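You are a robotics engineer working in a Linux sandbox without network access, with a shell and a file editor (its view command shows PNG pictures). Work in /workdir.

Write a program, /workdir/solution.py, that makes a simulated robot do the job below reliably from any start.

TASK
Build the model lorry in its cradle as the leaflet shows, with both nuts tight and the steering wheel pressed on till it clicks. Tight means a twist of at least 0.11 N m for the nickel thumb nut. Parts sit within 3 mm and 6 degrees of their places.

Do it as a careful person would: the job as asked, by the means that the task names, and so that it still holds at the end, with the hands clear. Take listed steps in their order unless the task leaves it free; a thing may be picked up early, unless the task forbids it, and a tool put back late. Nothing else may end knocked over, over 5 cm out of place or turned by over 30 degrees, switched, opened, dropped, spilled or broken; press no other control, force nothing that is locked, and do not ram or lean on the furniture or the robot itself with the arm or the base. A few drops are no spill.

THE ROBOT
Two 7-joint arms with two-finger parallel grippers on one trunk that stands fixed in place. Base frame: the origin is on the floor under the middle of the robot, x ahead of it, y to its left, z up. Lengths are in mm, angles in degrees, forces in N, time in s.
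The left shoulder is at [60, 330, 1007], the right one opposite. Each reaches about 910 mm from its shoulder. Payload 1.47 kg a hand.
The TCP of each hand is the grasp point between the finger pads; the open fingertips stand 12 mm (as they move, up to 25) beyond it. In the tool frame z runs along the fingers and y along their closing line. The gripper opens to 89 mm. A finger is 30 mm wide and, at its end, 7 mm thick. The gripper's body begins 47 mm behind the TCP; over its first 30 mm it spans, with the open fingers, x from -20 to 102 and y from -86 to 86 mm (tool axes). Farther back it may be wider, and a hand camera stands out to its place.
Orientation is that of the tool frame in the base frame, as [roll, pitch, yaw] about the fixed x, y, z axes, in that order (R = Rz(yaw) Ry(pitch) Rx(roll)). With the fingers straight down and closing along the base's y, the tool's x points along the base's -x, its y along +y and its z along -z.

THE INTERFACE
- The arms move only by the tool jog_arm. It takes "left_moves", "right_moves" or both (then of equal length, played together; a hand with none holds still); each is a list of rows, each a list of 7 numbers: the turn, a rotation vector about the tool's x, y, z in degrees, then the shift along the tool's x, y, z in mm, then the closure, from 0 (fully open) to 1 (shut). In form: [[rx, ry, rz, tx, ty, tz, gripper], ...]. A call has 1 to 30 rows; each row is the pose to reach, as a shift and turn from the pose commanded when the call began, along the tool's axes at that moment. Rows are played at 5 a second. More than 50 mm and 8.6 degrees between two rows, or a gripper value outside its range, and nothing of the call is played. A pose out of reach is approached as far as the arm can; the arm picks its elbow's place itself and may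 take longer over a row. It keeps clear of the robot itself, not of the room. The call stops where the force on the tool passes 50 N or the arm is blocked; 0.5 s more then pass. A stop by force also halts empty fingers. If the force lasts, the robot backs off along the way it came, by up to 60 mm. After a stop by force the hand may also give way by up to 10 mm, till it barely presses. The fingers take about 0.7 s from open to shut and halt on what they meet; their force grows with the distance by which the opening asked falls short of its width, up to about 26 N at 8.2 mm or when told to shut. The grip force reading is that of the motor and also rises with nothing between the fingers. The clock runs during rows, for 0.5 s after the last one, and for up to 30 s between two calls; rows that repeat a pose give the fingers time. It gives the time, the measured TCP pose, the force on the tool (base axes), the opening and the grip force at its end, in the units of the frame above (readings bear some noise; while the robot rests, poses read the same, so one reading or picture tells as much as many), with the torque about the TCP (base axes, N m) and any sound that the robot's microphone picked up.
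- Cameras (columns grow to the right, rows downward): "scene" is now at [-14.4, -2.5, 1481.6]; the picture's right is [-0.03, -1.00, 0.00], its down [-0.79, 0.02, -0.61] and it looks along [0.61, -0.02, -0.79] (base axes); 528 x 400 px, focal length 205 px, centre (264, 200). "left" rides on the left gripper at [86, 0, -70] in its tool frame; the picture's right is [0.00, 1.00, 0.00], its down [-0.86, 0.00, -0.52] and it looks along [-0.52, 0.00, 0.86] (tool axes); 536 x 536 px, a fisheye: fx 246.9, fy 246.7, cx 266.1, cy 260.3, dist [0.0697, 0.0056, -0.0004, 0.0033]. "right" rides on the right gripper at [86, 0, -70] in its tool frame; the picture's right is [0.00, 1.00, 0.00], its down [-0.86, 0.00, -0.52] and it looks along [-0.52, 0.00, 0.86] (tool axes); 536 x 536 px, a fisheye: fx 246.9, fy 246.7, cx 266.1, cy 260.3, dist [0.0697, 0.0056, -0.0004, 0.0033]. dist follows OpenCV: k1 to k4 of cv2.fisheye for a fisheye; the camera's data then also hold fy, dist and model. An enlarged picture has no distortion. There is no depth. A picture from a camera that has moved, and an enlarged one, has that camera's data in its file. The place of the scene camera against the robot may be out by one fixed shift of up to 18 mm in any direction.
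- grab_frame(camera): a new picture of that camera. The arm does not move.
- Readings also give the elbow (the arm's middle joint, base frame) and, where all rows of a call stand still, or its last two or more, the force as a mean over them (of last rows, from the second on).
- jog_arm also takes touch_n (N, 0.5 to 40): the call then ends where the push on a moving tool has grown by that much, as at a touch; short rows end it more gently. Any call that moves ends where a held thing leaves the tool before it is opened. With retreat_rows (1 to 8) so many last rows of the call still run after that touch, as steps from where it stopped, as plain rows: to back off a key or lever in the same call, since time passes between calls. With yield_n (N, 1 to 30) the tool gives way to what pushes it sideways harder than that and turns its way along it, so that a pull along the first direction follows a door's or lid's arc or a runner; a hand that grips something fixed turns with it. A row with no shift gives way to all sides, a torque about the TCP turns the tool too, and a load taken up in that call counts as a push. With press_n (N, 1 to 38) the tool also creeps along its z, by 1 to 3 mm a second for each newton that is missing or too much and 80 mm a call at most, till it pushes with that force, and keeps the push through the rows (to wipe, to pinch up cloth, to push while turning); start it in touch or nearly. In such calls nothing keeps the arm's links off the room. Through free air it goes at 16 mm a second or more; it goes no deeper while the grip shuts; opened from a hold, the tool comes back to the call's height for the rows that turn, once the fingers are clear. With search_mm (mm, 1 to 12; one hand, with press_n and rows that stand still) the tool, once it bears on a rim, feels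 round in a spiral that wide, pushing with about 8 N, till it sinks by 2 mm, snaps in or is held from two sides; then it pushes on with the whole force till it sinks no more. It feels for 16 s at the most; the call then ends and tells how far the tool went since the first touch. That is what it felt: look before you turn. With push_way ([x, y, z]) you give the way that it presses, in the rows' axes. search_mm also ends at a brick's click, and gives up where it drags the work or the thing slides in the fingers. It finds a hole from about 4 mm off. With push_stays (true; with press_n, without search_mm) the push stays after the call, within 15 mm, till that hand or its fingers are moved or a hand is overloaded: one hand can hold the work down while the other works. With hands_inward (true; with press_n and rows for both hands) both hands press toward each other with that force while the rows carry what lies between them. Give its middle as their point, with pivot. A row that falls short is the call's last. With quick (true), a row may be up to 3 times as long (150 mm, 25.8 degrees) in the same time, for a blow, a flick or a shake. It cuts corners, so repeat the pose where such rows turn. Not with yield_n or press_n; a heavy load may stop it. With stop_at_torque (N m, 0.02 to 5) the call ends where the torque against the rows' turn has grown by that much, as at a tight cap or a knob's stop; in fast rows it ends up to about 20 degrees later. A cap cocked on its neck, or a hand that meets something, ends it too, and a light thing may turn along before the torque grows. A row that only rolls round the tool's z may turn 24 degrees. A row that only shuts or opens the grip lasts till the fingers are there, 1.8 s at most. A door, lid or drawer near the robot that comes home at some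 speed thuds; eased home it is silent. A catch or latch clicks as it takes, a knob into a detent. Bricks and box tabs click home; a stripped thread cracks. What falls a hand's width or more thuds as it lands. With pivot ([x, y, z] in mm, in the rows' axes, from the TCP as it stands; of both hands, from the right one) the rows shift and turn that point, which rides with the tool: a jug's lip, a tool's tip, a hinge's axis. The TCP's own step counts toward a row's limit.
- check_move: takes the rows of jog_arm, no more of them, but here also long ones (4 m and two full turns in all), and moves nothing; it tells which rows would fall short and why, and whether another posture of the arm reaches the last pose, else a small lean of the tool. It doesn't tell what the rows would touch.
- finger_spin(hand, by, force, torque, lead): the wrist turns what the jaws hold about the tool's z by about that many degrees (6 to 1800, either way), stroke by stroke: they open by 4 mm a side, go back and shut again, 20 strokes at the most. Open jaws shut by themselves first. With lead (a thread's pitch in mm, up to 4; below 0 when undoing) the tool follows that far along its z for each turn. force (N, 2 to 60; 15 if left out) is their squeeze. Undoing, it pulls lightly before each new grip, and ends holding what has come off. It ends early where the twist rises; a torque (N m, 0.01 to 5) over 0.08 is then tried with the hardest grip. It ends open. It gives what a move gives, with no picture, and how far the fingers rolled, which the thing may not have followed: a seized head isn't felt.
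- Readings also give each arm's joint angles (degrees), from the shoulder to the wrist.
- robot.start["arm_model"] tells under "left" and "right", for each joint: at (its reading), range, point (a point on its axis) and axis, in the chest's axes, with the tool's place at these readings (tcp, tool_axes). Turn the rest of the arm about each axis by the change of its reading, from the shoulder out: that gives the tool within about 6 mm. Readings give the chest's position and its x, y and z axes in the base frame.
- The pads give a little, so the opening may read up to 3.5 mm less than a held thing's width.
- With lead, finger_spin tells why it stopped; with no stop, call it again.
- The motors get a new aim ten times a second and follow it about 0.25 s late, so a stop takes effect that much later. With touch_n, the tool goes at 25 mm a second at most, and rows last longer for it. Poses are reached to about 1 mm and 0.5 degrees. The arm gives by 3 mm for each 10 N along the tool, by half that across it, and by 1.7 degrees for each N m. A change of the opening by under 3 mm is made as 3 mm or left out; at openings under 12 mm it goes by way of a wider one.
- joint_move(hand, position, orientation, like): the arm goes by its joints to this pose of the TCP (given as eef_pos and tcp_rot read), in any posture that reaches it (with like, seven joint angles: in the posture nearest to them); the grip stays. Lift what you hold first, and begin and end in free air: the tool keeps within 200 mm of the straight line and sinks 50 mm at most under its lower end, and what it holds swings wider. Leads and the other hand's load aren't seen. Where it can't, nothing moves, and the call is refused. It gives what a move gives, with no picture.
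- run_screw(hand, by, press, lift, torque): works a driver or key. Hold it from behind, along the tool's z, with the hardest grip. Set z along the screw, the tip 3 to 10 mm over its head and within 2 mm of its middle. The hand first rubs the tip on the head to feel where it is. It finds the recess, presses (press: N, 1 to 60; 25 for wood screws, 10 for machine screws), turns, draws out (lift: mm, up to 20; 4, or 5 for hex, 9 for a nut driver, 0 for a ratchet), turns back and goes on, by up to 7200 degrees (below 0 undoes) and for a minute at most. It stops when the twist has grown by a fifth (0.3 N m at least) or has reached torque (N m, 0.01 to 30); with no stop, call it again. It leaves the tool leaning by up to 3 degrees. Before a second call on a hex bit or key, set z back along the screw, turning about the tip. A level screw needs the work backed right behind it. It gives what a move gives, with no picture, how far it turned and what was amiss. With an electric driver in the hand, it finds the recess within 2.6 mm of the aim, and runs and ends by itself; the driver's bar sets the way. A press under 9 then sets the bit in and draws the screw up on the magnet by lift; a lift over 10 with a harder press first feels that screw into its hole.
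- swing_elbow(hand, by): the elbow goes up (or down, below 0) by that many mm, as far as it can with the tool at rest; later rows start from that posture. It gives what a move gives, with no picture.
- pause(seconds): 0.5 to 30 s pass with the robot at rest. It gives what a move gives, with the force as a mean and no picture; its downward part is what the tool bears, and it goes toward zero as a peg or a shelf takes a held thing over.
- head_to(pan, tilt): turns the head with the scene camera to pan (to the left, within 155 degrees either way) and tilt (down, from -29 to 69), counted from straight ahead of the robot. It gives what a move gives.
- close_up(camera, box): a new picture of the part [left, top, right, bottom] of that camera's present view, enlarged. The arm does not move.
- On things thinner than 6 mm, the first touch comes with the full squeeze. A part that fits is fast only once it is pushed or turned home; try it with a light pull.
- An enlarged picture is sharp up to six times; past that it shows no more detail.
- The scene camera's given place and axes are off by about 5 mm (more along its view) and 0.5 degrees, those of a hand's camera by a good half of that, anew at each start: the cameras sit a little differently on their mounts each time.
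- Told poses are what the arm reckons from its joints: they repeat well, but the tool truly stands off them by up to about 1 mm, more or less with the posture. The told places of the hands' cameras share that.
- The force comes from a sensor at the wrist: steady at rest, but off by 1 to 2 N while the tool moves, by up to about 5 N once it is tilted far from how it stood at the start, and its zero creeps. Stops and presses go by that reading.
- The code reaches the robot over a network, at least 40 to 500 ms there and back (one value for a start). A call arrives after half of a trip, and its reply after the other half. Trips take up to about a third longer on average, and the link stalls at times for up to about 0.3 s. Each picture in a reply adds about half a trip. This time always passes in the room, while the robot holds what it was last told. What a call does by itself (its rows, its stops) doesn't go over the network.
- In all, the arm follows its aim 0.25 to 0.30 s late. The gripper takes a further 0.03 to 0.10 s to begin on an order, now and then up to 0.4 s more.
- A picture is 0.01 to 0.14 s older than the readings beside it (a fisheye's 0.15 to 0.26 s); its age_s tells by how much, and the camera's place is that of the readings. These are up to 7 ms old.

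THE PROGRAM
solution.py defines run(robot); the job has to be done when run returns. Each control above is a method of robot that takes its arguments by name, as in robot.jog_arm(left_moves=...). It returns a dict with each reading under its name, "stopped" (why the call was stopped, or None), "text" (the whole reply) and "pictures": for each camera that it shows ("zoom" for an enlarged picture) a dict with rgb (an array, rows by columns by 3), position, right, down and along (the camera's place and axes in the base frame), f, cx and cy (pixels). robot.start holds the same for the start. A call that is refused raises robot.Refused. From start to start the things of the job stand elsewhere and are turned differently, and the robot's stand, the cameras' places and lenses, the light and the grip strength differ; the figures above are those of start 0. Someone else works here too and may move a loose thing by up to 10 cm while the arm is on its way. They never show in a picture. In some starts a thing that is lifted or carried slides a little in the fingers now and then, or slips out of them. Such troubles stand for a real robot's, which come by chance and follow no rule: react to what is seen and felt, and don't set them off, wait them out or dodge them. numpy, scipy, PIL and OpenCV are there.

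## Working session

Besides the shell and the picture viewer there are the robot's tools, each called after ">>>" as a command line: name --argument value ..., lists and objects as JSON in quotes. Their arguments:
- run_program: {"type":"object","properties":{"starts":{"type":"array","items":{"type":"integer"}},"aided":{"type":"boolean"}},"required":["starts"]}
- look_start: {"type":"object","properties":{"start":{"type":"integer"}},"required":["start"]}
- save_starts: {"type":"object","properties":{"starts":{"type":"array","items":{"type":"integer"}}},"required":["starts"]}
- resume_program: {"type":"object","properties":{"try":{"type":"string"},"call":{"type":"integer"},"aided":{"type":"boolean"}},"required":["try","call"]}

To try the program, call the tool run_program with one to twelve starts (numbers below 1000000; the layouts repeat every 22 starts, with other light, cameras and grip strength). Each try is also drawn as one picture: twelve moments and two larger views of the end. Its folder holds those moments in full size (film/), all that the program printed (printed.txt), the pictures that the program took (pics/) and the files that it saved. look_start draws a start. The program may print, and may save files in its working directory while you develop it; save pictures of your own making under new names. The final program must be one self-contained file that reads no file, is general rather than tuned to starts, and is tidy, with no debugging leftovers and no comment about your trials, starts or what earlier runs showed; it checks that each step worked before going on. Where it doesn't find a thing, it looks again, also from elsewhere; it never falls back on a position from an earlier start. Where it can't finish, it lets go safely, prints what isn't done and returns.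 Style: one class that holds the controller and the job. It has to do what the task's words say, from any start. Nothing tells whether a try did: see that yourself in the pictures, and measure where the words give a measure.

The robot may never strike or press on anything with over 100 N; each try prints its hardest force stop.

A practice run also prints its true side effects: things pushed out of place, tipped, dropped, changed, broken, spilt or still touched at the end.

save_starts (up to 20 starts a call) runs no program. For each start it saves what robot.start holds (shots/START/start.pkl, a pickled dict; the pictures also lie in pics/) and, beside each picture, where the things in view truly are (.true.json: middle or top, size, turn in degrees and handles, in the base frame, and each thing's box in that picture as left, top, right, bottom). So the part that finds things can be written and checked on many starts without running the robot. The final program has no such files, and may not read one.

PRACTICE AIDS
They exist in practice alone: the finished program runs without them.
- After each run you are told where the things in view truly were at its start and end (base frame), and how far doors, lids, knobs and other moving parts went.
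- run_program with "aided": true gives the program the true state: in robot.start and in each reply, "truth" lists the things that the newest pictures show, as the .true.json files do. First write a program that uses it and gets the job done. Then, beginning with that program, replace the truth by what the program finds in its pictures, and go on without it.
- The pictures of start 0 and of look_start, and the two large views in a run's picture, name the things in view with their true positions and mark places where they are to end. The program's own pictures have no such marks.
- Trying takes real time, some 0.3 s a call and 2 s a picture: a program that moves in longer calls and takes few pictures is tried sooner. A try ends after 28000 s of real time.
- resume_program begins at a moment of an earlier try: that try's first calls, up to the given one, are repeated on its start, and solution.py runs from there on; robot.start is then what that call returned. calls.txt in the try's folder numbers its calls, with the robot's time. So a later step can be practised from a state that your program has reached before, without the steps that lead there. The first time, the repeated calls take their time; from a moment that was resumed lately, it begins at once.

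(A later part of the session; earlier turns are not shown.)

```bash
cd /workdir; cat src/7_job.py
```

```text
    # ------------------------------------------------------------ planning

    def plan(self, thing, goals, start=None, roughly=False):
        """The best hand and hold to bring a thing from where it is (or from start) to one of the goals, or None."""
        kind, start = thing.kind, thing.pose if start is None else start
        if kind.holds is None:
            kind.holds = [holds for frame, width in kind.pinches for holds in holds_of(kind, frame, width)]
        choices = kind.holds + (slanted_holds(kind, start) if roughly else [])
        around, own = self.surroundings(thing), thinned(kind.shape.cloud, kind.middle)
        ends = (start @ kind.alike, combined(np.array(goals), kind.alike))
        clouds = [thinned(around[around[:, 2] > moved(T, own)[:, 2].min() - 25], moved(T, kind.middle))
                  for T in (start, np.mean(goals, axis=0))]
        clouds[0] -= 0.8 * UP  # the fingertips may come down close to what the thing lies on
        tilts = [[tilt_of(-poses[:, :3, :3] @ holds.turn[:3, 2]) for poses in ends] for holds in choices]
        bounds = [holds.costs.min() + sum(map(min, pair)) / 12 for holds, pair in zip(choices, tilts)]
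        best = None
        for number, hand in itertools.product(np.argsort(bounds), HANDS):
            limit = 30 if best is None else best.cost - 0.05
            usable = [np.flatnonzero(tilt < min(MOST_TILT, tilt.min() + 35)) for tilt in tilts[number]]
            if bounds[number] >= limit or not all(map(len, usable)):
                continue
            usable_ends = [poses[i] for poses, i in zip(ends, usable)]
            found = self.best_hold(hand, choices[number], usable_ends, [*clouds, own], limit)
            if found is not None:
                best, (goal, turn) = found, divmod(usable[1][found.target], len(kind.alike))
                vars(best).update(thing=thing, goals=goals, goal=goal, turn=kind.alike[turn], roughly=roughly)
        LOG('plan', kind.name, best and (best.hand, 'c%.1f w%d' % (best.cost, best.width), 'tip', moved(best.grip, (0, 0, tip_of(best.width))), angles_of(best.source @ best.grip), angles_of(goals[best.goal] @ best.turn @ best.grip), 'goal %d room %.1f' % (best.goal, best.room)))
        return best

    def failures_at(self, tools):
        """How often a hold has failed at about each of these poses of the hand."""
        return sum(np.linalg.norm((tools - failed) @ (20, 0, 20, 1), axis=-1) < 12 for failed in self.failed_holds)

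    def best_hold(self, hand, holds, ends, clouds, limit):
        """Of holds that point one way, the best under a limit of cost for one of the poses at each end, or None."""
        width, grips = holds.width, np.repeat([holds.turn], len(holds.places), axis=0)
        grips[:, :3, 3] = holds.places
        if any(stretch_of(self.shoulder[hand], poses @ grips[0]).min() > 720 for poses in ends):
            return None
        boxes, sides = hand_boxes(width, opening_for(width)), []
        for poses, cloud in zip(ends, clouds):
            tools = poses @ grips[:, None]
            room = np.minimum(3 * (lowest_of(tools, boxes) - self.level) - 1.5, 20)
            sides.append((tools, strain_of(self.shoulder[hand], tools), room, boxes, cloud))
        tools, strains = sides[0][:2]
        strains += abs(wrap(heading(tools[..., :3, 0]) - heading(self.tool(hand)[:3, 0]))) / 300
        strains += 2.0 * self.failures_at(tools)
        open_boxes = hand_boxes(opening_for(width), opening_for(width))
        sides.append((grips[:, None], 0, np.full((len(grips), 1), 3.5), open_boxes, clouds[2]))
        found = cheapest(holds.costs + 0.5 * (hand != self.busy_hand), sides, limit)
        if found is None:
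            return None
        cost, hold, (source, target, _) = found
        return SimpleNamespace(cost=cost, hand=hand, width=width, grip=grips[hold], source=ends[0][source],
                               target=target, room=clearance(tools[hold, source], boxes, clouds[0]),
                               shallow=holds.insets[hold] < 3)

    def free_spots(self, thing, near):
        """Places of the table with room for the thing, from others and from the edge; the handiest first."""
        edges = ConvexHull(self.free_top[:, :2]).equations
        inside = 20 - (self.free_top[:, :2] @ edges[:, :2].T + edges[:, 2]).max(axis=1)
        gaps = cKDTree(self.surroundings(thing)[:, :2]).query(self.free_top[:, :2])[0]
        room = np.minimum(gaps, inside) - thing.kind.size / 2
        reach = np.linalg.norm(self.free_top[:, :2] - self.shoulder[self.nearest_hand(near)][:2], axis=1)
        costs = np.linalg.norm(self.free_top - near, axis=1) + abs(reach - 500) - 4 * np.minimum(room, 65)
        spots = []
        for spot in self.free_top[np.argsort(costs)][room[np.argsort(costs)] > min(15, room.max() - 15)]:
            if len(spots) < 6 and all(np.linalg.norm(spot - other) > 70 for other in spots):
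                spots.append(spot)
        return spots

    def plan_removal(self, thing, ways, spots):
        """A plan to put the thing on one of the spots, tilted in one of the ways and headed anyhow, or None."""
        poses = combined(turns(UP, range(0, 360, 45)), ways)
        for spot in spots:
            plan = self.plan(thing, [over(spot, thing.kind, T, 4) for T in poses], roughly=True)
            if plan is not None:
                return plan
        return None

    def onward_cost(self, thing, start, routes):
        """The cost of bringing a thing from start to a goal of the first route that there is a hold for."""
        for number, goals in enumerate(routes):
            plan = self.plan(thing, goals, start)
            if plan is not None:
                return plan.cost + 5 * number
        return np.inf

    def plan_stopover(self, thing, routes):
        """A plan to put the thing on a free spot, or None.

        It is to stand there upright, or else lie there as it does now, so that another hold takes it on by one of
        the routes. Failing that, it is to be more upright than it is, or at least to lie in the open.
        """
        kind, spots = thing.kind, self.free_spots(thing, (thing.pose[:3, 3] + routes[0][0][:3, 3]) / 2)
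        board, yaws = kind in BOARDS, np.arange(0, 1 if kind.spin is UP else kind.period, 45)
        for upright, spot in itertools.product((False,) if board else (True, False), spots):
            places = rests = stands = [flat(*spot, yaw) for yaw in yaws]
            if not upright:
                places = [over(spot, kind, T, 4) for T in turns(UP, range(0, 180 if board else 360, 45)) @ thing.pose]
                rests = [over(spot, kind, levelled(kind, T), 0) for T in places]
            if self.plan(thing, places, roughly=True) is not None:
                onward = routes if upright or board else routes + [stands]
                costs = [self.onward_cost(thing, T, onward) for T in rests]
                places = [T for T, cost in zip(places, costs) if cost < min(costs) + 2]
                plan = self.plan(thing, places, roughly=True) if places else None
                if plan is not None:
                    return plan
        spots = spots[self.searches % 3:] or spots
        for tilt in () if board else np.arange(20, tilt_of(thing.pose[:3, 2]) - 24, 14):
            ways = np.concatenate([turns(axis, (tilt, -tilt)) for axis in (AHEAD, LEFT)])[:1 if kind.spin is UP else 4]
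            plan = self.plan_removal(thing, ways, spots[:2])
            if plan is not None:
                return plan
        elsewhere = [spot for spot in spots if gap_between(flat(*spot), thing.pose)[0] > 50]
        return self.plan_removal(thing, thing.pose[None], elsewhere)

    def plan_clearing(self, thing):
        """A plan to take a loose part that stands close beside a thing to a free spot, or None."""
        points = cKDTree(moved(thing.pose, thing.kind.shape.cloud)[:, :2])
        for other in self.things_but(thing, self.cradle, *self.of_kind(HOLDER), *filter(self.in_holder, self.things)):
            if other.seat is None and points.query(moved(other.pose, other.kind.shape.cloud)[:, :2])[0].min() < 25:
                plan = self.plan_removal(other, other.pose[None], self.free_spots(other, other.pose[:3, 3]))
                if plan is not None:
                    return plan
        return None

    def plan_drag(self, thing):
        """A hand, its pose with the shut fingertips on top of a thing, and a shift towards the open; or None."""
        points, middle = moved(thing.pose, thing.kind.shape.cloud[::3]), moved(thing.pose, thing.kind.middle)
        around, spot = thinned(self.surroundings(thing), middle), self.free_spots(thing, middle)[0]
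        obstacles = cKDTree(around[around[:, 2] > points[:, 2].min() + 2, :2])

        def merit(shift):
            gaps = np.minimum(obstacles.query(points[:, :2] + np.outer((0.3, 0.6, 1), shift[:2])[:, None])[0], 30)
            return gaps.mean() + gaps.min(1).mean() - radius_of(middle + shift - spot) / 20

        tops = [max(points[radius_of(points - point) < 4], key=lambda near: near[2])
                for point in points[::len(points) // 30 + 1]]
        ways = list(itertools.product(tops, range(0, 360, 30), (-40, -20, 0, 20, 40)))
        tools = np.array([[tool_pose(top + 2 * UP, yaw, lean) @ flat(15 * np.sign(lean), 0, -tip_of(0))]
                          for top, yaw, lean in ways])
        costs = np.array([radius_of(top - middle) / 8 for top, _, _ in ways]) + 2 * self.failures_at(tools[:, 0])
        boxes = hand_boxes(0, 0)
        for shift in sorted(45 * turns(UP, range(0, 360, 15))[:, :3, 0], key=merit)[:-6:-1]:
            for hand in sorted(HANDS, key=lambda hand: hand != self.nearest_hand(middle)):
                room = np.full((len(ways), 1), 20.0)
                sides = [(poses, strain_of(self.shoulder[hand], poses) / 3, room.copy(), boxes, around)
                         for poses in (tools, flat(*shift / 2) @ tools, flat(*shift) @ tools)]
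                found = cheapest(costs, sides, 30)
                if found is not None:
                    LOG('drag', hand, shift, found[0], ways[found[1]])
                    return hand, tools[found[1], 0], shift
        return None

    # ------------------------------------------------------------ looking closely

    def screens(self, near, *without):
        """The things round a pose that may hide what is being fitted."""
        return [(thing.kind.shape, thing.pose) for thing in self.things_but(self.held, *without)
                if gap_between(thing.pose, near)[0] < 180]

    def portrait(self, hand, thing):
        """An enlarged picture of a thing."""
        return self.picture(hand, moved(thing.pose, thing.kind.middle), min(thing.kind.size + 35, 190))

    def refit(self, thing, view):
        """Correct the place and heading of a loose thing; tells whether it is seen well enough for that."""
        kind, screens = thing.kind, self.screens(thing.pose, thing)
        view = weighed(view, kind, self.things_but(thing))
        upright = tilt_of(thing.pose[:3, 2]) < 1
        turn, fits = 0 if upright and kind.spin is UP else 6, []
        places = (thing.pose, outline_match(view, view.evidence, kind.shape, thing.pose, 22)[1])
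        guesses = [search(kind.shape, T @ flat(yaw=way), [view], (6, 6, 0, 0, 0, turn), screens, 0.8)[0]
                   for T in places for way in (HALF_TURN if upright and kind.period == 360 else (0,))]
        for T in (thing.pose, *guesses):
            T, _ = refine(kind.shape, T, [view], (2, 2, 0.3, 0, 0, turn / 2), screens, 0.35)
            T, score = refine(kind.shape, T, [view], (1, 1, 0.3, 0, 0, turn / 4), screens, 0.15)
            fits.append((T, score * (outline_match(view, view.evidence, kind.shape, T, 0)[0] + 0.3)))
        T, score = best_fit(fits)
        SHOW('refit ' + kind.name, view, [(kind.shape, T)], [f[1] for f in fits], T[:3, 3] - thing.pose[:3, 3], wrap(yaw_of(T) - yaw_of(thing.pose)))
        seen = score > (0.42 * kind.clarity if thing.untouched and kind not in BOARDS else 0.24)
        if seen:
            thing.pose = flat(z=thing.pose[2, 3] - T[2, 3]) @ T
        return seen

    def look_in_hand(self, hand, view=None, doubt=False):
        """Correct where the held thing sits in the fingers, in case it has slid; tells whether it is seen there."""
        thing = self.held
        thing.pose = self.tool(hand) @ inverse(thing.grip)
        if view is None or thing.kind.size < 35:
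            view = self.portrait(hand, thing)
        close, shape, before = seen_from(view, view.tool), thing.kind.shape, inverse(thing.grip)

        def fit(reaches, play):
            T = before
            for reach in reaches:
                T, _ = search(shape, T, [close], reach, pitch=0.2 + reach[0] / 12)
            for grain in (0.2, 0.12):
                T, score = refine(shape, T, [close], (max(play, 0.5), 0.3, play, 0.05, play, 0.05), grain=grain)
            return T, score * np.sqrt(min(extent_of(shape, T, [close]) / extent_of(shape, before, [close]), 1))

        edge_on = thing.kind in BOARDS and thing.width < 3  # only the jaws' width tells much of it then
        T, score = fit([], 0.25)
        best = score
        LOG('   kept', round(score, 2))
        for margin, reaches, play in () if edge_on else SLIDES:
            other, other_score = fit(reaches, play)
            merit = other_score - margin * (0.7 if doubt else 1)
            if merit > best and apparent_gap(shape, before, other, close) > 1:
                T, score, best = other, other_score, merit
                LOG('   apparent', round(apparent_gap(shape, before, T, close), 2), 'SLID')
        SHOW('hand ' + thing.kind.name, close, [(shape, T)], [score], (T - before)[:3, 3], turn_of(T @ thing.grip))
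        seen = score > 0.25 and has_its_colour(close, thing.kind, T)
        if seen:
            thing.grip, thing.pose = inverse(T), view.tool @ T
        return seen or edge_on

    def guides_of(self, step):
        return [thing for kind in step.guides for thing in self.of_kind(kind) if thing.done or kind in (CRADLE, HOLDER)]

    def seat_pose(self, step, seat):
        return self.guides_of(step)[0].pose @ seat

    def goals_of(self, step):
        return [self.seat_pose(step, seat) for seat in step.seats]

    def look_at_lorry(self, step, views):
        """Correct the pose of the step's guides, and with them that of all that is built."""
        guides = self.guides_of(step)
        if step.kind is ROOF and self.held is None:  # once it is on, the roof hides the cab
            guides += self.of_kind(BED, BONNET, RADIATOR)
        frame = guides[0].pose
        shape = merged([(thing.kind.shape, inverse(frame) @ thing.pose) for thing in guides])
        screens, rise = self.screens(frame, *guides), float(guides[0].kind is not HOLDER)
        T, _ = search(shape, frame, views, (3, 3, rise, 0, 0, 2), screens)
        T, _ = refine(shape, T, views, (1.5, 1.5, rise, 0, 0, 1), screens, 0.2)
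        T, score = refine(shape, T, views, (1, 1, rise / 2, 0.1, 0.1, 0.5), screens, 0.12)
< truncated lines 240-431 >
...         swung = flat(yaw=self.bearing(hand, spot) - self.bearing(hand, tool[:3, 3])) @ tool
            place = swung @ inverse(thing.grip)
            lowest = min(moved(place, thing.kind.shape.corners)[:, 2].min(), lowest_of(swung, self.bulk(hand, 0)[:-1]))
            tools.append(flat(*spot - np.r_[moved(place, thing.kind.middle)[:2], lowest]) @ swung)
        tool = min(tools, key=lambda tool: strain_of(self.shoulder[hand], tool) > 9)
        self.set_down(hand, self.within_reach(hand, tool) @ inverse(thing.grip), 18 + thing.kind.size / 4)

    def insert(self, step, plan, seat, doubt):
        """Bring the held thing over its seat by sight and lower it there; gives the way that is left."""
        hand, thing = plan.hand, self.held

        def aim(height):
            return flat(z=height) @ self.seat_pose(step, seat) @ plan.turn @ thing.grip

        def look():
            middle = moved(self.seat_pose(step, seat), thing.kind.middle) + step.entry / 2 * UP
            views.append(self.picture(hand, middle, 160))
            if not self.look_in_hand(hand, views[-1], doubt=doubt):
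                raise Setback("the %s is not seen in the fingers" % thing.kind.name)
            views[-1].screens.append((thing.kind.shape, thing.pose))
            self.look_at_lorry(step, views)
            LOG('error', (aim(0) - views[-1].tool)[:2, 3], turn_of(aim(0) @ inverse(views[-1].tool)))

        views = []
        back = -45 * direction(yaw_of(aim(0)))
        self.travel(hand, self.raised_clear(hand, flat(*back) @ aim(step.entry + 5)))
        look()
        self.travel(hand, aim(step.entry + 5))
        for _ in range(3):
            look()
            self.follow(hand, [aim(step.entry + 3)])
            if np.less(gap_between(aim(step.entry + 4), views[-1].tool), (3.5, 2)).all():
                break
        if abs(aim(0) - self.tool(hand))[:2, 3].max() > 0.6:
            self.follow(hand, [aim(step.entry + 3)])
        LOG('hover', (aim(0) - self.tool(hand))[:2, 3], turn_of(aim(0) @ inverse(self.tool(hand))))
        CHECK(locals())
        left = self.lower(hand, aim(step.rest + 0.3))
        LOG('down', round(left, 1), (self.tool(hand) - aim(0))[:3, 3])
        return left

    def fit_in(self, step, plan, seat):
        """Get the held thing onto its seat, or at least well into what guides it there."""
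        for attempt in range(3):
            left = self.insert(step, plan, seat, attempt > 0)
            if left < 2 or (attempt == 2 and left < np.clip(step.entry - 4, 4, 7)):
                return
            self.follow(plan.hand, [flat(z=step.entry + 5) @ self.tool(plan.hand)])
        raise Setback("the %s does not go onto its seat" % plan.thing.kind.name)

    def place(self, step, plan, seat):
        """Put the held thing on its seat, let go and look whether it sits."""
        hand, thing = plan.hand, self.held
        self.fit_in(step, plan, seat)
        self.release(hand, step.entry + 15)
        seen = self.seen_on_seat(step, thing, seat, hand, step.rest)
        if seen is None:
            self.forget(thing)
        if not seen:
            raise Setback("the %s is not home" % thing.kind.name)
        self.settle(step, thing, seat)

    def holder_steps(self, board):
        """Steps that stand a board in a free slot of the holder: upright or, if it is not in one yet, on its end."""
        if board.kind not in BOARDS or not self.of_kind(HOLDER):
            return []
        holder, length = self.of_kind(HOLDER)[0], board.kind.shape.corners[:, 0].max()
        others = self.cloud(board, holder)
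        slots = [flat(0, y, 4) for _, y in BOARDS_IN_HOLDER
                 if np.linalg.norm(others - moved(holder.pose, (0, y, 12)), axis=1).min() > 12]
        standing = abs(board.pose[2, 1]) < 0.2 and self.in_holder(board)
        ways = [np.eye(4)] if standing else [np.eye(4), pose((-14, 0, length), 90 * LEFT)]
        return [make_step(board.kind, (HOLDER,), [slot @ way for slot in slots], 8) for way in ways if slots]

    def stand_in_holder(self, board):
        """Stand a board in the holder, from where its faces can be taken; tells whether there was a way to."""
        for step in self.holder_steps(board):
            plan = self.plan(board, self.goals_of(step))
            if plan is not None:
                plan = self.pick(plan)
                self.fit_in(step, plan, step.seats[plan.goal])
                self.release(plan.hand, 40)
                self.forget(board)
                return True
        return False

    # ------------------------------------------------------------ fastening

    def press_on(self, step, wheel):
        """Press the steering wheel that stands on its column down with the fingertips till it clicks."""
        hand = self.nearest_hand(wheel.pose[:3, 3])
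        bearing = self.bearing(hand, wheel.pose[:3, 3])
        yaw = bearing + wrap(yaw_of(self.cradle.pose) + 90 - bearing, 180)

        def aim(height):
            return tool_pose(moved(self.seat_pose(step, wheel.seat), (0, 0, 9 + tip_of(7) + height)), yaw)

        self.travel(hand, aim(25), 7)
        self.look_at_lorry(step, [self.picture(hand, wheel.pose[:3, 3], 150)])
        self.follow(hand, [aim(9)], touch_n=3)
        touched, clicked = not self.follow(hand, [aim(-2)], step=1, touch_n=2), False
        LOG('touch', (self.tool(hand) - aim(0))[:3, 3])
        for force in (16, 24, 32):
            if touched and not clicked:
                self.play(hand, [self.tool(hand)] * 10, press_n=force)
                LOG('press', force, self.readings.get("heard"), (self.tool(hand) - aim(0))[:3, 3])
                clicked = "snap" in self.readings["heard"]
        self.follow(hand, [flat(z=20) @ self.tool(hand), aim(30)])
        self.set_jaws(hand, 30)
        if clicked:
            self.look_at_lorry(step, [self.picture(hand, wheel.pose[:3, 3], 150)])
        elif not (touched and self.seen_on_seat(step, wheel, wheel.seat, hand, -1)):
            self.forget(wheel)
            raise Setback("the steering wheel does not click home")
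        wheel.done = True

    def roll(self, hand, angle, opening, step=22.0, sink=0, **options):
        """Set the jaws, then turn the hand about its own axis; tells whether it went all the way."""
        self.opening[hand] = opening
        rows = [[0, 0, float(turn), 0, 0, sink * (turn != 0), 1 - opening / FULL_OPENING]
                for turn in np.linspace(0, angle, int(abs(angle) / step) + 2).tolist()]
        return not self.call("jog_arm", **{hand + "_moves": rows}, **options)["stopped"]

    def screw_down(self, step, nut):
        """Run a nut that stands on its stud down stroke by stroke, and turn it on till it resists a test twist."""
        hand = min(HANDS, key=lambda hand: stretch_of(self.shoulder[hand], tool_pose(nut.pose[:3, 3], 0)))

        def aim(height, yaw):
            return tool_pose(self.seat_pose(step, nut.seat)[:3, 3] + (tip_of(20) + height) * UP, yaw)

        def stroke(angle, height, **options):
            self.roll(hand, -140 - SENSE[hand] * self.joints(hand)[6], 25)
            self.follow(hand, [aim(floor + height, yaw_of(self.tool(hand)))])
            return self.roll(hand, angle, 0, **options)

        yaw = self.bearing(hand, nut.pose[:3, 3]) + 130
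        self.travel(hand, aim(27, yaw), 26)
        self.look_at_lorry(step, [self.picture(hand, nut.pose[:3, 3], 150)])
        self.follow(hand, [aim(22, yaw)])
        if not self.follow(hand, [aim(3, yaw)], step=3, touch_n=3):
            raise Setback("the fingers met something beside a nut")
        self.follow(hand, [aim(-2, yaw)], step=1, touch_n=2)
        floor, tight = (self.tool(hand) - aim(0, yaw))[2, 3], False
        LOG('floor', floor)
        self.follow(hand, [aim(floor + 2, yaw)])
        for _ in range(14):
            if not stroke(280, 2, sink=1, stop_at_torque=0.06):
                stroke(60, 1, step=3, stop_at_torque=FIRM_TWIST)
                tight = not stroke(45, 1, step=3, stop_at_torque=TEST_TWIST)
            if tight or self.width(hand) < 15:
                break
        self.set_jaws(hand, 25)
        self.follow(hand, [flat(z=25) @ self.tool(hand)])
        seen = self.seen_on_seat(step, nut, nut.seat, hand, 0 if tight else step.rest - 3)
        if tight and seen is not False:
            self.settle(step, nut, nut.seat)
            nut.done = True
        elif not tight and not seen:
            nut.seat = None
            if seen is None:
                self.forget(nut)
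            raise Setback("a nut does not take the thread")

    # ------------------------------------------------------------ the job

    def retrieve(self, step, seats):
        """Find a missing thing of a step. It may have fallen onto its seat, or have knocked something off."""
        thing, number = self.look_for(step.kind), RANK[step.kind.name]
        for seat in seats:
            if sits(step.kind, thing.pose, flat(z=step.rest) @ self.seat_pose(step, seat)):
                return self.settle(step, thing, seat)
        return self.inspect(LEAFLET[max(number - 2, 0):number])

    def drag_out(self, thing):
        """Draw a thing that no hold suits towards the open; it has to be found anew."""
        found = self.plan_drag(thing)
        if found is not None:
            hand, tool, shift = found
            self.failed_holds.append(tool)  # should the thing stay where it is, it is to be tried differently
            self.travel(hand, flat(z=15) @ tool, 0)
            if not self.follow(hand, [flat(z=-6) @ tool], step=1.5, touch_n=2):
                stations = [self.tool(hand)] * 8 + [flat(*shift) @ self.tool(hand)]
                self.follow(hand, stations, step=4, press_n=3, push_way=(-tool[2, :3]).tolist())
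            self.follow(hand, [flat(z=25) @ self.tool(hand)])
        self.forget(thing)
        if found is None:
            raise Setback("no hold suits the " + thing.kind.name)

    def carry_out(self, plan, thing):
        """Take a thing to the free spot that a plan names; with no plan, drag it some way."""
        if plan is None:
            return self.drag_out(thing)
        plan = self.pick(plan)
        return self.set_down(plan.hand, plan.goals[plan.goal] @ plan.turn)

    def in_the_way(self, thing):
        """Whether a thing has fallen onto the cradle."""
        return thing.seat is None and not thing.untouched and overlap(thing, self.cradle) > 0.3

    def advance(self):
        """Do the next thing that the leaflet needs."""
        step = next(step for step in LEAFLET if self.undone(step))
        kind = step.kind
        if self.held is not None:
            return self.put_aside(self.busy_hand)
        for thing in self.things:
            if thing.seat is not None and not thing.done:
                return (self.screw_down if kind is NUT else self.press_on)(step, thing)
            if thing.kind is not kind and self.in_the_way(thing):
                spots = self.free_spots(thing, thing.pose[:3, 3])
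                return self.carry_out(self.plan_removal(thing, thing.pose[None], spots), thing)
        loose = [thing for thing in self.of_kind(kind) if thing.seat is None]
        seats = [seat for seat in step.seats if not any(seat is thing.seat for thing in self.things)]
        goals = [self.seat_pose(step, seat) for seat in seats]
        if kind in BOARDS and not loose and self.missing(HOLDER) and self.searches % 3 < 2:
            return self.look_for(HOLDER)
        if self.missing(kind) and (self.last_seen is not None or not loose):
            return self.retrieve(step, seats)
        loose = [thing for thing in loose if self.in_the_way(thing)] or sorted(loose, key=lambda thing: thing.untouched)
        plans = list(filter(None, (self.plan(thing, goals) for thing in loose)))
        if plans:
            plan = self.pick(min(plans, key=lambda plan: (not plan.thing.untouched, plan.cost)))
            return self.place(step, plan, seats[plan.goal])
        if kind in BOARDS and self.missing(HOLDER):
            return self.look_for(HOLDER)
        if not any(map(self.stand_in_holder, loose)):
            plans = (self.plan_stopover(thing, [goals, *map(self.goals_of, self.holder_steps(thing))])
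                     for thing in loose)
            self.carry_out(next(filter(None, plans), None) or self.plan_clearing(loose[0]), loose[0])
        return None

    def recover(self):
        """After a setback: put down what is still held, and get the hand up."""
        hand = self.busy_hand
        if hand is None:
            return
        for _ in range(3):
            try:
                self.follow(hand, [self.within_reach(hand, flat(z=30) @ self.tool(hand))])
                if self.held is not None:
                    self.put_aside(hand)
                return
            except TROUBLES as trouble:
                print("Setback: %s." % trouble)
                LOG('SETBACK', trouble)

    def undone(self, step):
        """How many of a step's things are still to be fitted."""
        return len(step.seats) - sum(thing.done for thing in self.of_kind(step.kind))

    def attempt(self, action, *arguments):
        """Do something; after a setback, recover."""
        try:
            action(*arguments)
        except TROUBLES as trouble:
            print("Setback: %s." % trouble)
            LOG('SETBACK', trouble)
            self.recover()

    def persist(self, action, finished, tries):
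        """Attempt an action again and again till it is finished."""
        for _ in range(tries):
            if finished() or self.vain_searches > 5:
                break
            CHECK()
            self.attempt(action)
        if not finished():
            raise Setback("too many setbacks")

    def build(self):
        self.persist(self.survey, lambda: len(self.free_top), 3)
        for kind in LOOSE:  # a thing that is not listed might be knocked over
            for _ in range(self.missing(kind)):
                self.attempt(self.look_for, kind)
        for number, step in enumerate(LEAFLET, 1):
            self.persist(self.advance, lambda: not any(map(self.undone, LEAFLET[:number])), 8 * len(step.seats) + 16)

    def withdraw(self):
        """Let go of what is held, and take the hands away."""
        try:
            self.recover()
            if self.busy_hand is not None:
                self.park(self.busy_hand)
        except TROUBLES as trouble:
            print("The hands could not be cleared: %s." % trouble)

    def run(self):
        try:
            self.build()
        except Setback as setback:
            print("Giving up: %s." % setback)
        self.withdraw()
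        left = ["%d x %s" % (self.undone(step), step.kind.name) for step in LEAFLET if self.undone(step)]
        print("Not done: %s." % ", ".join(left) if left else "The lorry is built.")
        LOG('FINISHED', left)


def run(robot):
    LorryBuilder(robot).run()
```

```bash
cd /workdir; sed -n 236,436p src/7_job.py
```

```text
        screens, rise = self.screens(frame, *guides), float(guides[0].kind is not HOLDER)
        T, _ = search(shape, frame, views, (3, 3, rise, 0, 0, 2), screens)
        T, _ = refine(shape, T, views, (1.5, 1.5, rise, 0, 0, 1), screens, 0.2)
        T, score = refine(shape, T, views, (1, 1, rise / 2, 0.1, 0.1, 0.5), screens, 0.12)
        SHOW('lorry', views[-1], [(shape, T)], score, (T - frame)[:3, 3], turn_of(T @ inverse(frame)), screens=screens)
        if score > 0.25:
            shift = flat(*T[:3, 3], yaw_of(T)) @ inverse(frame)
            for thing in self.things:
                if thing is guides[0] or (thing.seat is not None and guides[0].kind is not HOLDER):
                    thing.pose = shift @ thing.pose

    def fit_on_seat(self, thing, goal, views):
        """Fit a thing at or a little over a goal, a board also beside it or leaning; gives its pose and the score."""
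        shape, screens, fits = thing.kind.shape, self.screens(goal, thing), []
        guesses, board = [goal, thing.pose, flat(z=3) @ goal, flat(z=6) @ goal], thing.kind in BOARDS
        if board:
            guesses += [*(goal @ flat(y=side) for side in (-4, 4)), *goal @ turns(AHEAD, (-15, 15), 28)]
        for guess in guesses:
            T, _ = refine(shape, guess, views, (1.5, 1.5, 1.5, 1.5, 1.5, 1.5), screens, 0.3)
            T, score = refine(shape, T, views, (1, 1, 1, 1, 1, 1), screens, 0.15)
            if board:  # seen edge-on, any board fits well, but that tells little
                score *= np.sqrt(extent_of(shape, T, views) / extent_of(shape, goal, views))
            fits.append((T, score))
        T, score = best_fit(fits[:1] + [(T, score - 0.03) for T, score in fits[1:]])
        SHOW('placed ' + thing.kind.name, views[-1], [(shape, T)], [f[1] for f in fits], screens=screens)
        return T, score

    def seen_on_seat(self, step, thing, seat, hand, height=0.0):
        """Look whether a thing is that high over its seat; None if it is not seen.

        A board is looked at from two places, and anything in doubt from three.
        """
        kind, start, wide, close = thing.kind, self.tool(hand), [], []
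        aside = (thing.pose if kind in BOARDS else start)[:3, 1] * (1, 1, 0)
        off_plane = aside @ (start @ CAMERA_MOUNT - thing.pose)[:3, 3]
        for side in np.array([0, 55, -75]) * np.copysign(1, off_plane):
            if side:
                self.travel(hand, self.raised_clear(hand, flat(*side * aside) @ start @ flat(-20)))
            wide.append(self.picture(hand, moved(thing.pose, kind.middle), 150))
            close.append(self.portrait(hand, thing) if kind.size < 35 else wide[-1])
            self.look_at_lorry(step, wide)
            goal = flat(z=height) @ self.seat_pose(step, seat)
            T, score = self.fit_on_seat(thing, goal, close)
            if score > SURE * kind.clarity and sits(kind, T, goal) and (side or kind not in BOARDS):
                break
        if score < SEEN * kind.clarity:
            return None
        thing.pose = T
        return bool(sits(kind, T, goal))

    def settle(self, step, thing, seat):
        """Note that a thing is on its seat, and done unless it has to be fastened."""
        thing.pose = flat(*thing.pose[:2, 3], self.seat_pose(step, seat)[2, 3], yaw_of(thing.pose))
        thing.seat, thing.done = seat, not step.rest

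    def inspect(self, steps):
        """Look whether the things of the steps that are not fastened still sit on their seats."""
        for step in steps:
            for thing in self.of_kind(step.kind):
                if thing.done and not step.rest:
                    hand, middle = self.nearest_hand(thing.pose[:3, 3]), moved(thing.pose, thing.kind.middle)
                    self.travel(hand, self.raised_clear(hand, tool_pose(middle + 75 * UP, self.bearing(hand, middle))))
                    if not self.seen_on_seat(step, thing, thing.seat, hand):
                        self.forget(thing)
                        raise Setback("the %s has been knocked off its seat" % thing.kind.name)
                    self.settle(step, thing, thing.seat)

    # ------------------------------------------------------------ picking and placing

    def approach(self, plan):
        """Look at the plan's thing from close by; gives the plan for the thing as it is seen there."""
        thing = plan.thing
        for _ in range(3):
            hand, aim = plan.hand, plan.source @ plan.grip
            post, opening = flat(*45 * way_out(aim)) @ aim, min(max(plan.width + 24, 50), FULL_OPENING)
            if plan.width < 3:
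                aside = np.sign(aim[:3, 1] @ (self.shoulder[hand] - aim[:3, 3]))
                post, opening = flat(z=25) @ aim @ flat(-20, 60 * aside), opening_for(plan.width)
            while moved(inverse(post @ CAMERA_MOUNT) @ thing.pose, thing.kind.shape.corners)[:, 2].min() < 55:
                post = post @ flat(z=-10)
            self.failed_holds.append(aim)  # it stays listed if the arm does not get there, or the thing is not seen
            self.travel(hand, self.raised_clear(hand, post, opening), opening)
            if not self.refit(thing, self.portrait(hand, thing)):
                if self.in_holder(thing) and thing.untouched:
                    self.forget(thing, *filter(self.in_holder, self.things), *self.of_kind(HOLDER))
                else:
                    self.forget(thing)
                raise Setback("the %s is not where it was" % thing.kind.name)
            self.failed_holds.pop()
            plan = self.plan(thing, plan.goals, roughly=plan.roughly)
            if plan is None:
                raise Setback("no hold suits the " + thing.kind.name)
            if plan.hand == hand and np.less(gap_between(aim, plan.source @ plan.grip), (25, 25)).all():
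                break
        return plan

    def pick(self, plan):
        """Take the plan's thing; gives the plan as it was carried out."""
        if plan.hand == self.busy_hand and abs(self.winding(plan.hand)) > 100:
            self.unwind(plan.hand)
        plan = self.approach(plan)
        thing, hand, aim = plan.thing, plan.hand, plan.source @ plan.grip
        lowest, way = lowest_of(aim, hand_boxes(plan.width, plan.width)), way_out(aim)
        lift = min(moved(thing.pose, thing.kind.shape.corners)[:, 2].max() + 8 - lowest, 45)
        opening = min(opening_for(plan.width) + np.clip(plan.room - 3, 0, 6), FULL_OPENING)
        self.travel(hand, flat(*lift * way) @ aim, opening)
        thing.untouched, self.likely_poses = False, [thing.pose, *plan.goals]
        arrived = self.follow(hand, [flat(*6 * way) @ aim], touch_n=3)
        if arrived and plan.shallow:
            self.follow(hand, [flat(z=-4) @ aim], step=1, touch_n=1.5)
        elif arrived:
            self.follow(hand, [aim], step=3, touch_n=3)
        short = (self.tool(hand) - aim)[:3, 3]
        arrived = radius_of(short) < 3 and short[2] < (1.2 if plan.shallow else 3)
        if arrived:
            self.set_jaws(hand, max(plan.width - 10, 0))
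        if not arrived or not max(plan.width - 4, 0.7) < self.width(hand) < plan.width + 2.5:
            self.set_jaws(hand, opening)
            self.follow(hand, [flat(*lift * way) @ aim])
            self.failed_holds.append(aim)
            self.forget(thing)
            raise Setback("the fingers %s the %s" % ("missed" if arrived else "met something beside", thing.kind.name))
        shift = (inverse(self.tool(hand)) @ plan.source - inverse(plan.grip))[:3, 3]
        LOG('grasp', shift, turn_of(inverse(self.tool(hand)) @ plan.source @ plan.grip), self.width(hand))
        thing.grip, thing.width, self.held = plan.grip @ flat(-shift[0], 0, -shift[2]), self.width(hand), thing
        return plan

    def load(self, hand):
        """The upward force and the tilting torque on a hand at rest."""
        return np.r_[self.readings[hand + "_force"][2], self.readings[hand + "_ft_torque"][:2]]

    def descend(self, hand, height, unloaded):
        """Go straight down to a height, easing past light catches; gives the way that is left and the push there."""
        push = 0
        for turn in range(24):
            tool = self.tool(hand)
            if tool[2, 3] < height + 0.6:
                break
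            if turn % 4 == 0:
                self.follow(hand, [flat(z=height - tool[2, 3]) @ tool], step=1, touch_n=2)
                continue
            self.play(hand, [flat(z=-1) @ tool] * 3)
            push, *torque = self.load(hand) - unloaded
            LOG('step', round(self.tool(hand)[2, 3] - height, 1), round(push, 1), np.round(torque, 2))
            if push > 3 or np.linalg.norm(torque) > 0.13:
                break
        return self.tool(hand)[2, 3] - height, push

    def lower(self, hand, goal):
        """Feel the way down to a pose, trying a step to each side where it catches; gives the way that is left."""
        unloaded, offset = self.load(hand), (goal - self.tool(hand))[:2, 3]
        sides = sorted(itertools.product(range(-2, 3), repeat=2), key=lambda side: np.linalg.norm(side - offset))
        here, tried, least = (0, 0), [], np.inf
        for _ in range(16):
            left, push = self.descend(hand, goal[2, 3], unloaded)
            if left < least - 0.7:
                least, tried = left, []
            tried.append(here)
            untried = [side for side in sides[:4 if least < 2 else 7] if side not in tried]
            if left < 0.9 or not untried:
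                break
            self.play(hand, [flat(*np.subtract(untried[0], here), 1 + max(push, 0) / 2.5) @ self.tool(hand)] * 2)
            here = untried[0]
            LOG('side', here, round(left, 1))
        return left

    def release(self, hand, clear, wider=0):
        """Open the jaws a little, or as much wider as there is room for, and draw the hand up."""
        thing, tool, opening = self.held, self.tool(hand), opening_for(self.width(hand))
        thing.pose, self.held = tool @ inverse(thing.grip), None
        floor = min(self.level + 1, lowest_of(tool, hand_boxes(opening, opening))) - 0.3
        for extra in range(wider, 0, -6):
            boxes = hand_boxes(opening, opening + extra)
            if lowest_of(tool, boxes) > floor and clearance(tool, boxes, self.surroundings(thing)) > 3:
                opening += extra
                break
        self.set_jaws(hand, opening)
        self.follow(hand, [flat(*clear * way_out(tool)) @ self.tool(hand)])

    def set_down(self, hand, place, height=18):
        """Put the held thing on the table by touch, from a height; unless it stands upright, it must be found anew."""
        thing = self.held
        self.travel(hand, flat(z=height) @ place @ thing.grip)
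        self.descend(hand, (place @ thing.grip)[2, 3] - 14, self.load(hand))
        self.release(hand, 35, 24)
        if tilt_of(thing.pose[:3, 2]) < 3 and abs(thing.pose[2, 3] - self.level) < 3 and thing.kind not in BOARDS:
            thing.pose = flat(*thing.pose[:2, 3], self.level, yaw_of(thing.pose))
        else:
            self.forget(thing)

    def put_aside(self, hand):
        """Put the held thing down on a free spot, tilted as it is."""
        thing, tool = self.held, self.tool(hand)
        tools = []
        for spot in self.free_spots(thing, tool[:3, 3]):
            swung = flat(yaw=self.bearing(hand, spot) - self.bearing(hand, tool[:3, 3])) @ tool
            place = swung @ inverse(thing.grip)
            lowest = min(moved(place, thing.kind.shape.corners)[:, 2].min(), lowest_of(swung, self.bulk(hand, 0)[:-1]))
            tools.append(flat(*spot - np.r_[moved(place, thing.kind.middle)[:2], lowest]) @ swung)
        tool = min(tools, key=lambda tool: strain_of(self.shoulder[hand], tool) > 9)
        self.set_down(hand, self.within_reach(hand, tool) @ inverse(thing.grip), 18 + thing.kind.size / 4)
```

```bash
cd /workdir; grep -nE "^7(2[5-9]|3[0-9]|4[0-3]) " runs/073_start6003/log.txt | cut -c1-420; cat dev/harness.py | sed -n 1,60p
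```

```text
1311:726 850/1478 jog_a l 2  [522.9, 157.0, 876.5] [-179.9, 0.1, -20.4] w 88.3 F [-0.6, 0.0, 0.1] [47, 12, -28, 119, 7, 50, -5]  
1312:727 851/1482 jog_a l 15  [456.6, 48.3, 810.9] [179.9, -69.8, -1.9] w 49.6 F [0.2, 3.0, 2.7] [89, 23, -36, 143, -120, 49, 171]  
1315:729 853/1485 jog_a l 2  [456.5, 48.5, 811.1] [179.9, -69.7, -1.9] w 49.6 F [0.0, 3.0, 2.7] [89, 23, -36, 143, -120, 49, 171]  
1316:730 853/1487 jog_a l 5  [457.9, 47.0, 780.5] [-179.9, -70.2, -2.1] w 22.4 F [-0.1, 3.0, 2.2] [84, 29, -29, 141, -120, 52, 175]  
1317:731 854/1488 jog_a l 2 {'touch_n': 3} [457.7, 47.9, 772.3] [179.9, -70.2, -1.4] w 22.4 F [0.0, 2.9, 2.6] [80, 30, -25, 140, -120, 53, 175]  
1318:732 854/1490 jog_a l 4 {'touch_n': 3} [457.4, 48.3, 765.9] [-180.0, -70.3, -2.0] w 22.4 F [-0.1, 3.2, 2.5] [75, 30, -20, 140, -122, 56, 175]  
1319:733 855/1491 jog_a l 2  [457.5, 48.3, 766.1] [-180.0, -70.3, -1.9] w 8.8 F [0.2, 3.0, 3.3] [75, 30, -20, 140, -122, 56, 175]  
1321:734 856/1492 jog_a l 2  [457.5, 48.5, 789.6] [-179.9, -70.3, -2.0] w 8.8 F [-0.3, 3.0, 2.1] [75, 25, -21, 142, -121, 55, 172]  
1322:735 860/1499 jog_a l 30  [505.6, -27.5, 790.0] [-179.9, 19.9, -135.1] w 8.8 F [0.5, 0.5, 0.9] [58, 74, -40, 38, -160, -73, 84]  
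1323:736 862/1502 jog_a l 6  [505.0, -26.8, 883.6] [-179.3, 19.7, -134.9] w 8.8 F [1.3, 0.5, -0.8] [55, 76, -70, 23, -132, -91, 78]  {'left hand out of reach, approached as far as the arm can': 'row 3 (row 3: joint 6 at its end (1 is at the shoulder); short by 31.0 mm and 1.0 degrees)'}
1324:737 joint_move REFUSED it found no way there; nothing moved
1326:738 863/1503 jog_a l 2  [504.4, -27.2, 894.9] [-179.0, 19.9, -134.9] w 8.8 F [0.8, 0.4, 1.1] [60, 78, -90, 30, -115, -93, 71]  {'left hand out of reach, approached as far as the arm can': 'row 1 (row 1: joint 6 at its end (1 is at the shoulder); short by 19.0 mm and 0.0 degrees)'}
1327:739 864/1504 jog_a l 4  [504.2, -26.2, 906.5] [-178.6, 19.8, -134.8] w 8.8 F [0.5, 0.0, 0.8] [59, 77, -91, 29, -114, -94, 71]  {'left hand out of reach, approached as far as the arm can': 'row 1 (row 1: joint 6 at its end (1 is at the shoulder); short by 29.0 mm and 0.0 degrees)'}
1328:740 joint_move REFUSED it found no way there; nothing moved
1330:741 865/1506 jog_a l 2  [503.2, -26.2, 917.2] [-178.2, 20.2, -134.7] w 8.8 F [0.6, 0.1, 0.3] [56, 76, -91, 24, -114, -96, 74]  {'left hand out of reach, approached as far as the arm can': 'row 1 (row 1: joint 6 at its end (1 is at the shoulder); short by 19.0 mm and 0.0 degrees)'}
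1331:742 865/1507 jog_a l 3  [502.2, -24.1, 927.2] [-178.2, 20.2, -134.7] w 8.8 F [0.6, 0.3, 0.8] [58, 75, -90, 26, -116, -96, 72]  {'left hand out of reach, approached as far as the arm can': 'row 1 (row 1: joint 6 at its end (1 is at the shoulder); short by 30.0 mm and 0.0 degrees)'}
1332:743 joint_move REFUSED it found no way there; nothing moved
import os,sys,glob,types,time,pickle,numpy as np
sys.path.insert(0,'/workdir/dev')
np.set_printoptions(suppress=True,linewidth=250,precision=2)
def load():
    src=''.join(open(f).read() for f in sorted(glob.glob('/workdir/src/*.py')))
    m=types.ModuleType('job'); import linecache; linecache.cache['job.py']=(len(src),None,src.splitlines(True),'job.py')
    exec(compile(src,'job.py','exec'),m.__dict__); return m
class Spy:
    b=None
    def __init__(s,r):
        s.r=r; s.start=r.start; s.Refused=r.Refused; s.out=open('log.txt','w',buffering=1); s.n=0; s.t0=time.time()
    def truth(s): return getattr(s,'__dict__').get('last',{}).get('truth')
    def log(s,*a): print(*a,file=s.out)
    def __getattr__(s,name):
        def f(**k):
            t=time.time(); s.n+=1
            try: r=getattr(s.r,name)(**k)
            except Exception as e: s.log(s.n,name,'REFUSED',e); raise
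            h=k.get('hand') or k.get('camera') or ('left' if 'left_moves' in k else 'right' if 'right_moves' in k else getattr(s,'h','right')); s.h=h; s.last=r
            opt={a:b for a,b in k.items() if 'moves' not in a and a not in('hand','camera','position','orientation','like')}
            if h+'_eef_pos' in r:
                extra={a:b for a,b in r.items() if not a.startswith(('left_','right_','chest','head','stopped in')) and 'joints allow' not in a and a not in('t','text','stopped','pictures','truth')}
                s.log(s.n,'%.0f/%.0f'%(time.time()-s.t0,r['t']),name[:5],h[0],len(k.get(h+'_moves',[])),opt or '',r[h+'_eef_pos'],r[h+'_tcp_rot'],'w',r[h+'_gripper_width'],'F',r[h+'_force'],np.round(r[h+'_joint angles']).astype(int).tolist(),(r['stopped'] or '')[:70],extra or '')
            if getattr(s,'b',None) is not None and s.b.held is not None and r.get('pictures') and r.get('truth'):
                Ti=np.linalg.inv(s.b.tool(h)); c=[(Ti@np.r_[t['centre'],1],t) for t in r['truth'] if s.b.held.kind.name in t['name'] and 'centre' in t]
                if c: p,t=min(c,key=lambda x:np.linalg.norm(x[0])); s.log('   truth in hand',p[:3],'tilt',t.get('tilt'))
            elif name=='check_move': s.log(s.n,'check',r['text'][:200])
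            if 'left the tool' in (r.get('stopped') or '') and os.path.exists('/workdir/dev/ABORT'): print('SLIP',s.b.held and s.b.held.kind.name,s.n); s.r.pause(seconds=1); raise RuntimeError('slip')
            return r
        return f
def hooks(J,spy):
    import cv2,os
    J.LOG=spy.log; os.makedirs('dbg',exist_ok=True)
    def SHOW(tag,view,items,*info,screens=()):
        ims=[]
        for v in view if isinstance(view,list) else [view]:
            im=v.rgb.copy()
            for sh,T in items:
                for u in J.visible_edges(sh,T,v,screens,500).pixels: cv2.circle(im,tuple(np.round(u*8).astype(int)),6,(255,0,255),-1,cv2.LINE_AA,3)
            ims.append(cv2.resize(im,(536,536)))
        im=np.hstack(ims)
        cv2.putText(im,f'{spy.n} {tag}',(4,18),0,.6,(255,255,0),1,cv2.LINE_AA)
        cv2.imwrite(f'dbg/{spy.n:03d}_{tag.replace(" ","_")}.jpg',im[...,::-1]); spy.log('  ',tag,*[np.round(x,2).tolist() if tag[:6]=='search' else np.round(x,2) for x in info])
        if tag[:5] not in('lorry','locat'): pickle.dump((slim(view),[T for _,T in items]),open(f'dbg/{spy.n:03d}_{tag.replace(" ","_")}.pkl','wb'))
    J.SHOW=SHOW
    def KEEP(name,x):
        if name=='locate': save(J,(x[0],[slim(v) for v in x[1]],*x[2:],spy.truth()),'dbg/%03d_case.pkl'%spy.n)
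        else: pickle.dump(x,open(name+'.pkl','wb'))
    J.KEEP=KEEP
def slim(v): return types.SimpleNamespace(**{**{k:x for k,x in vars(v).items() if k not in('evidence','depth')},'mask':None})
def named(J):
    d={k:v for k,v in vars(J).items() if k.isupper() and isinstance(v,types.SimpleNamespace)}
    for i,st in enumerate(J.LEAFLET):
        d['step%d'%i]=st
        for j,x in enumerate(st.seats): d['seat%d_%d'%(i,j)]=x
    return d
def save(J,obj,f):
    ids={id(v):k for k,v in named(J).items()}
    class P(pickle.Pickler):
        def persistent_id(s,o): return ids.get(id(o))
```

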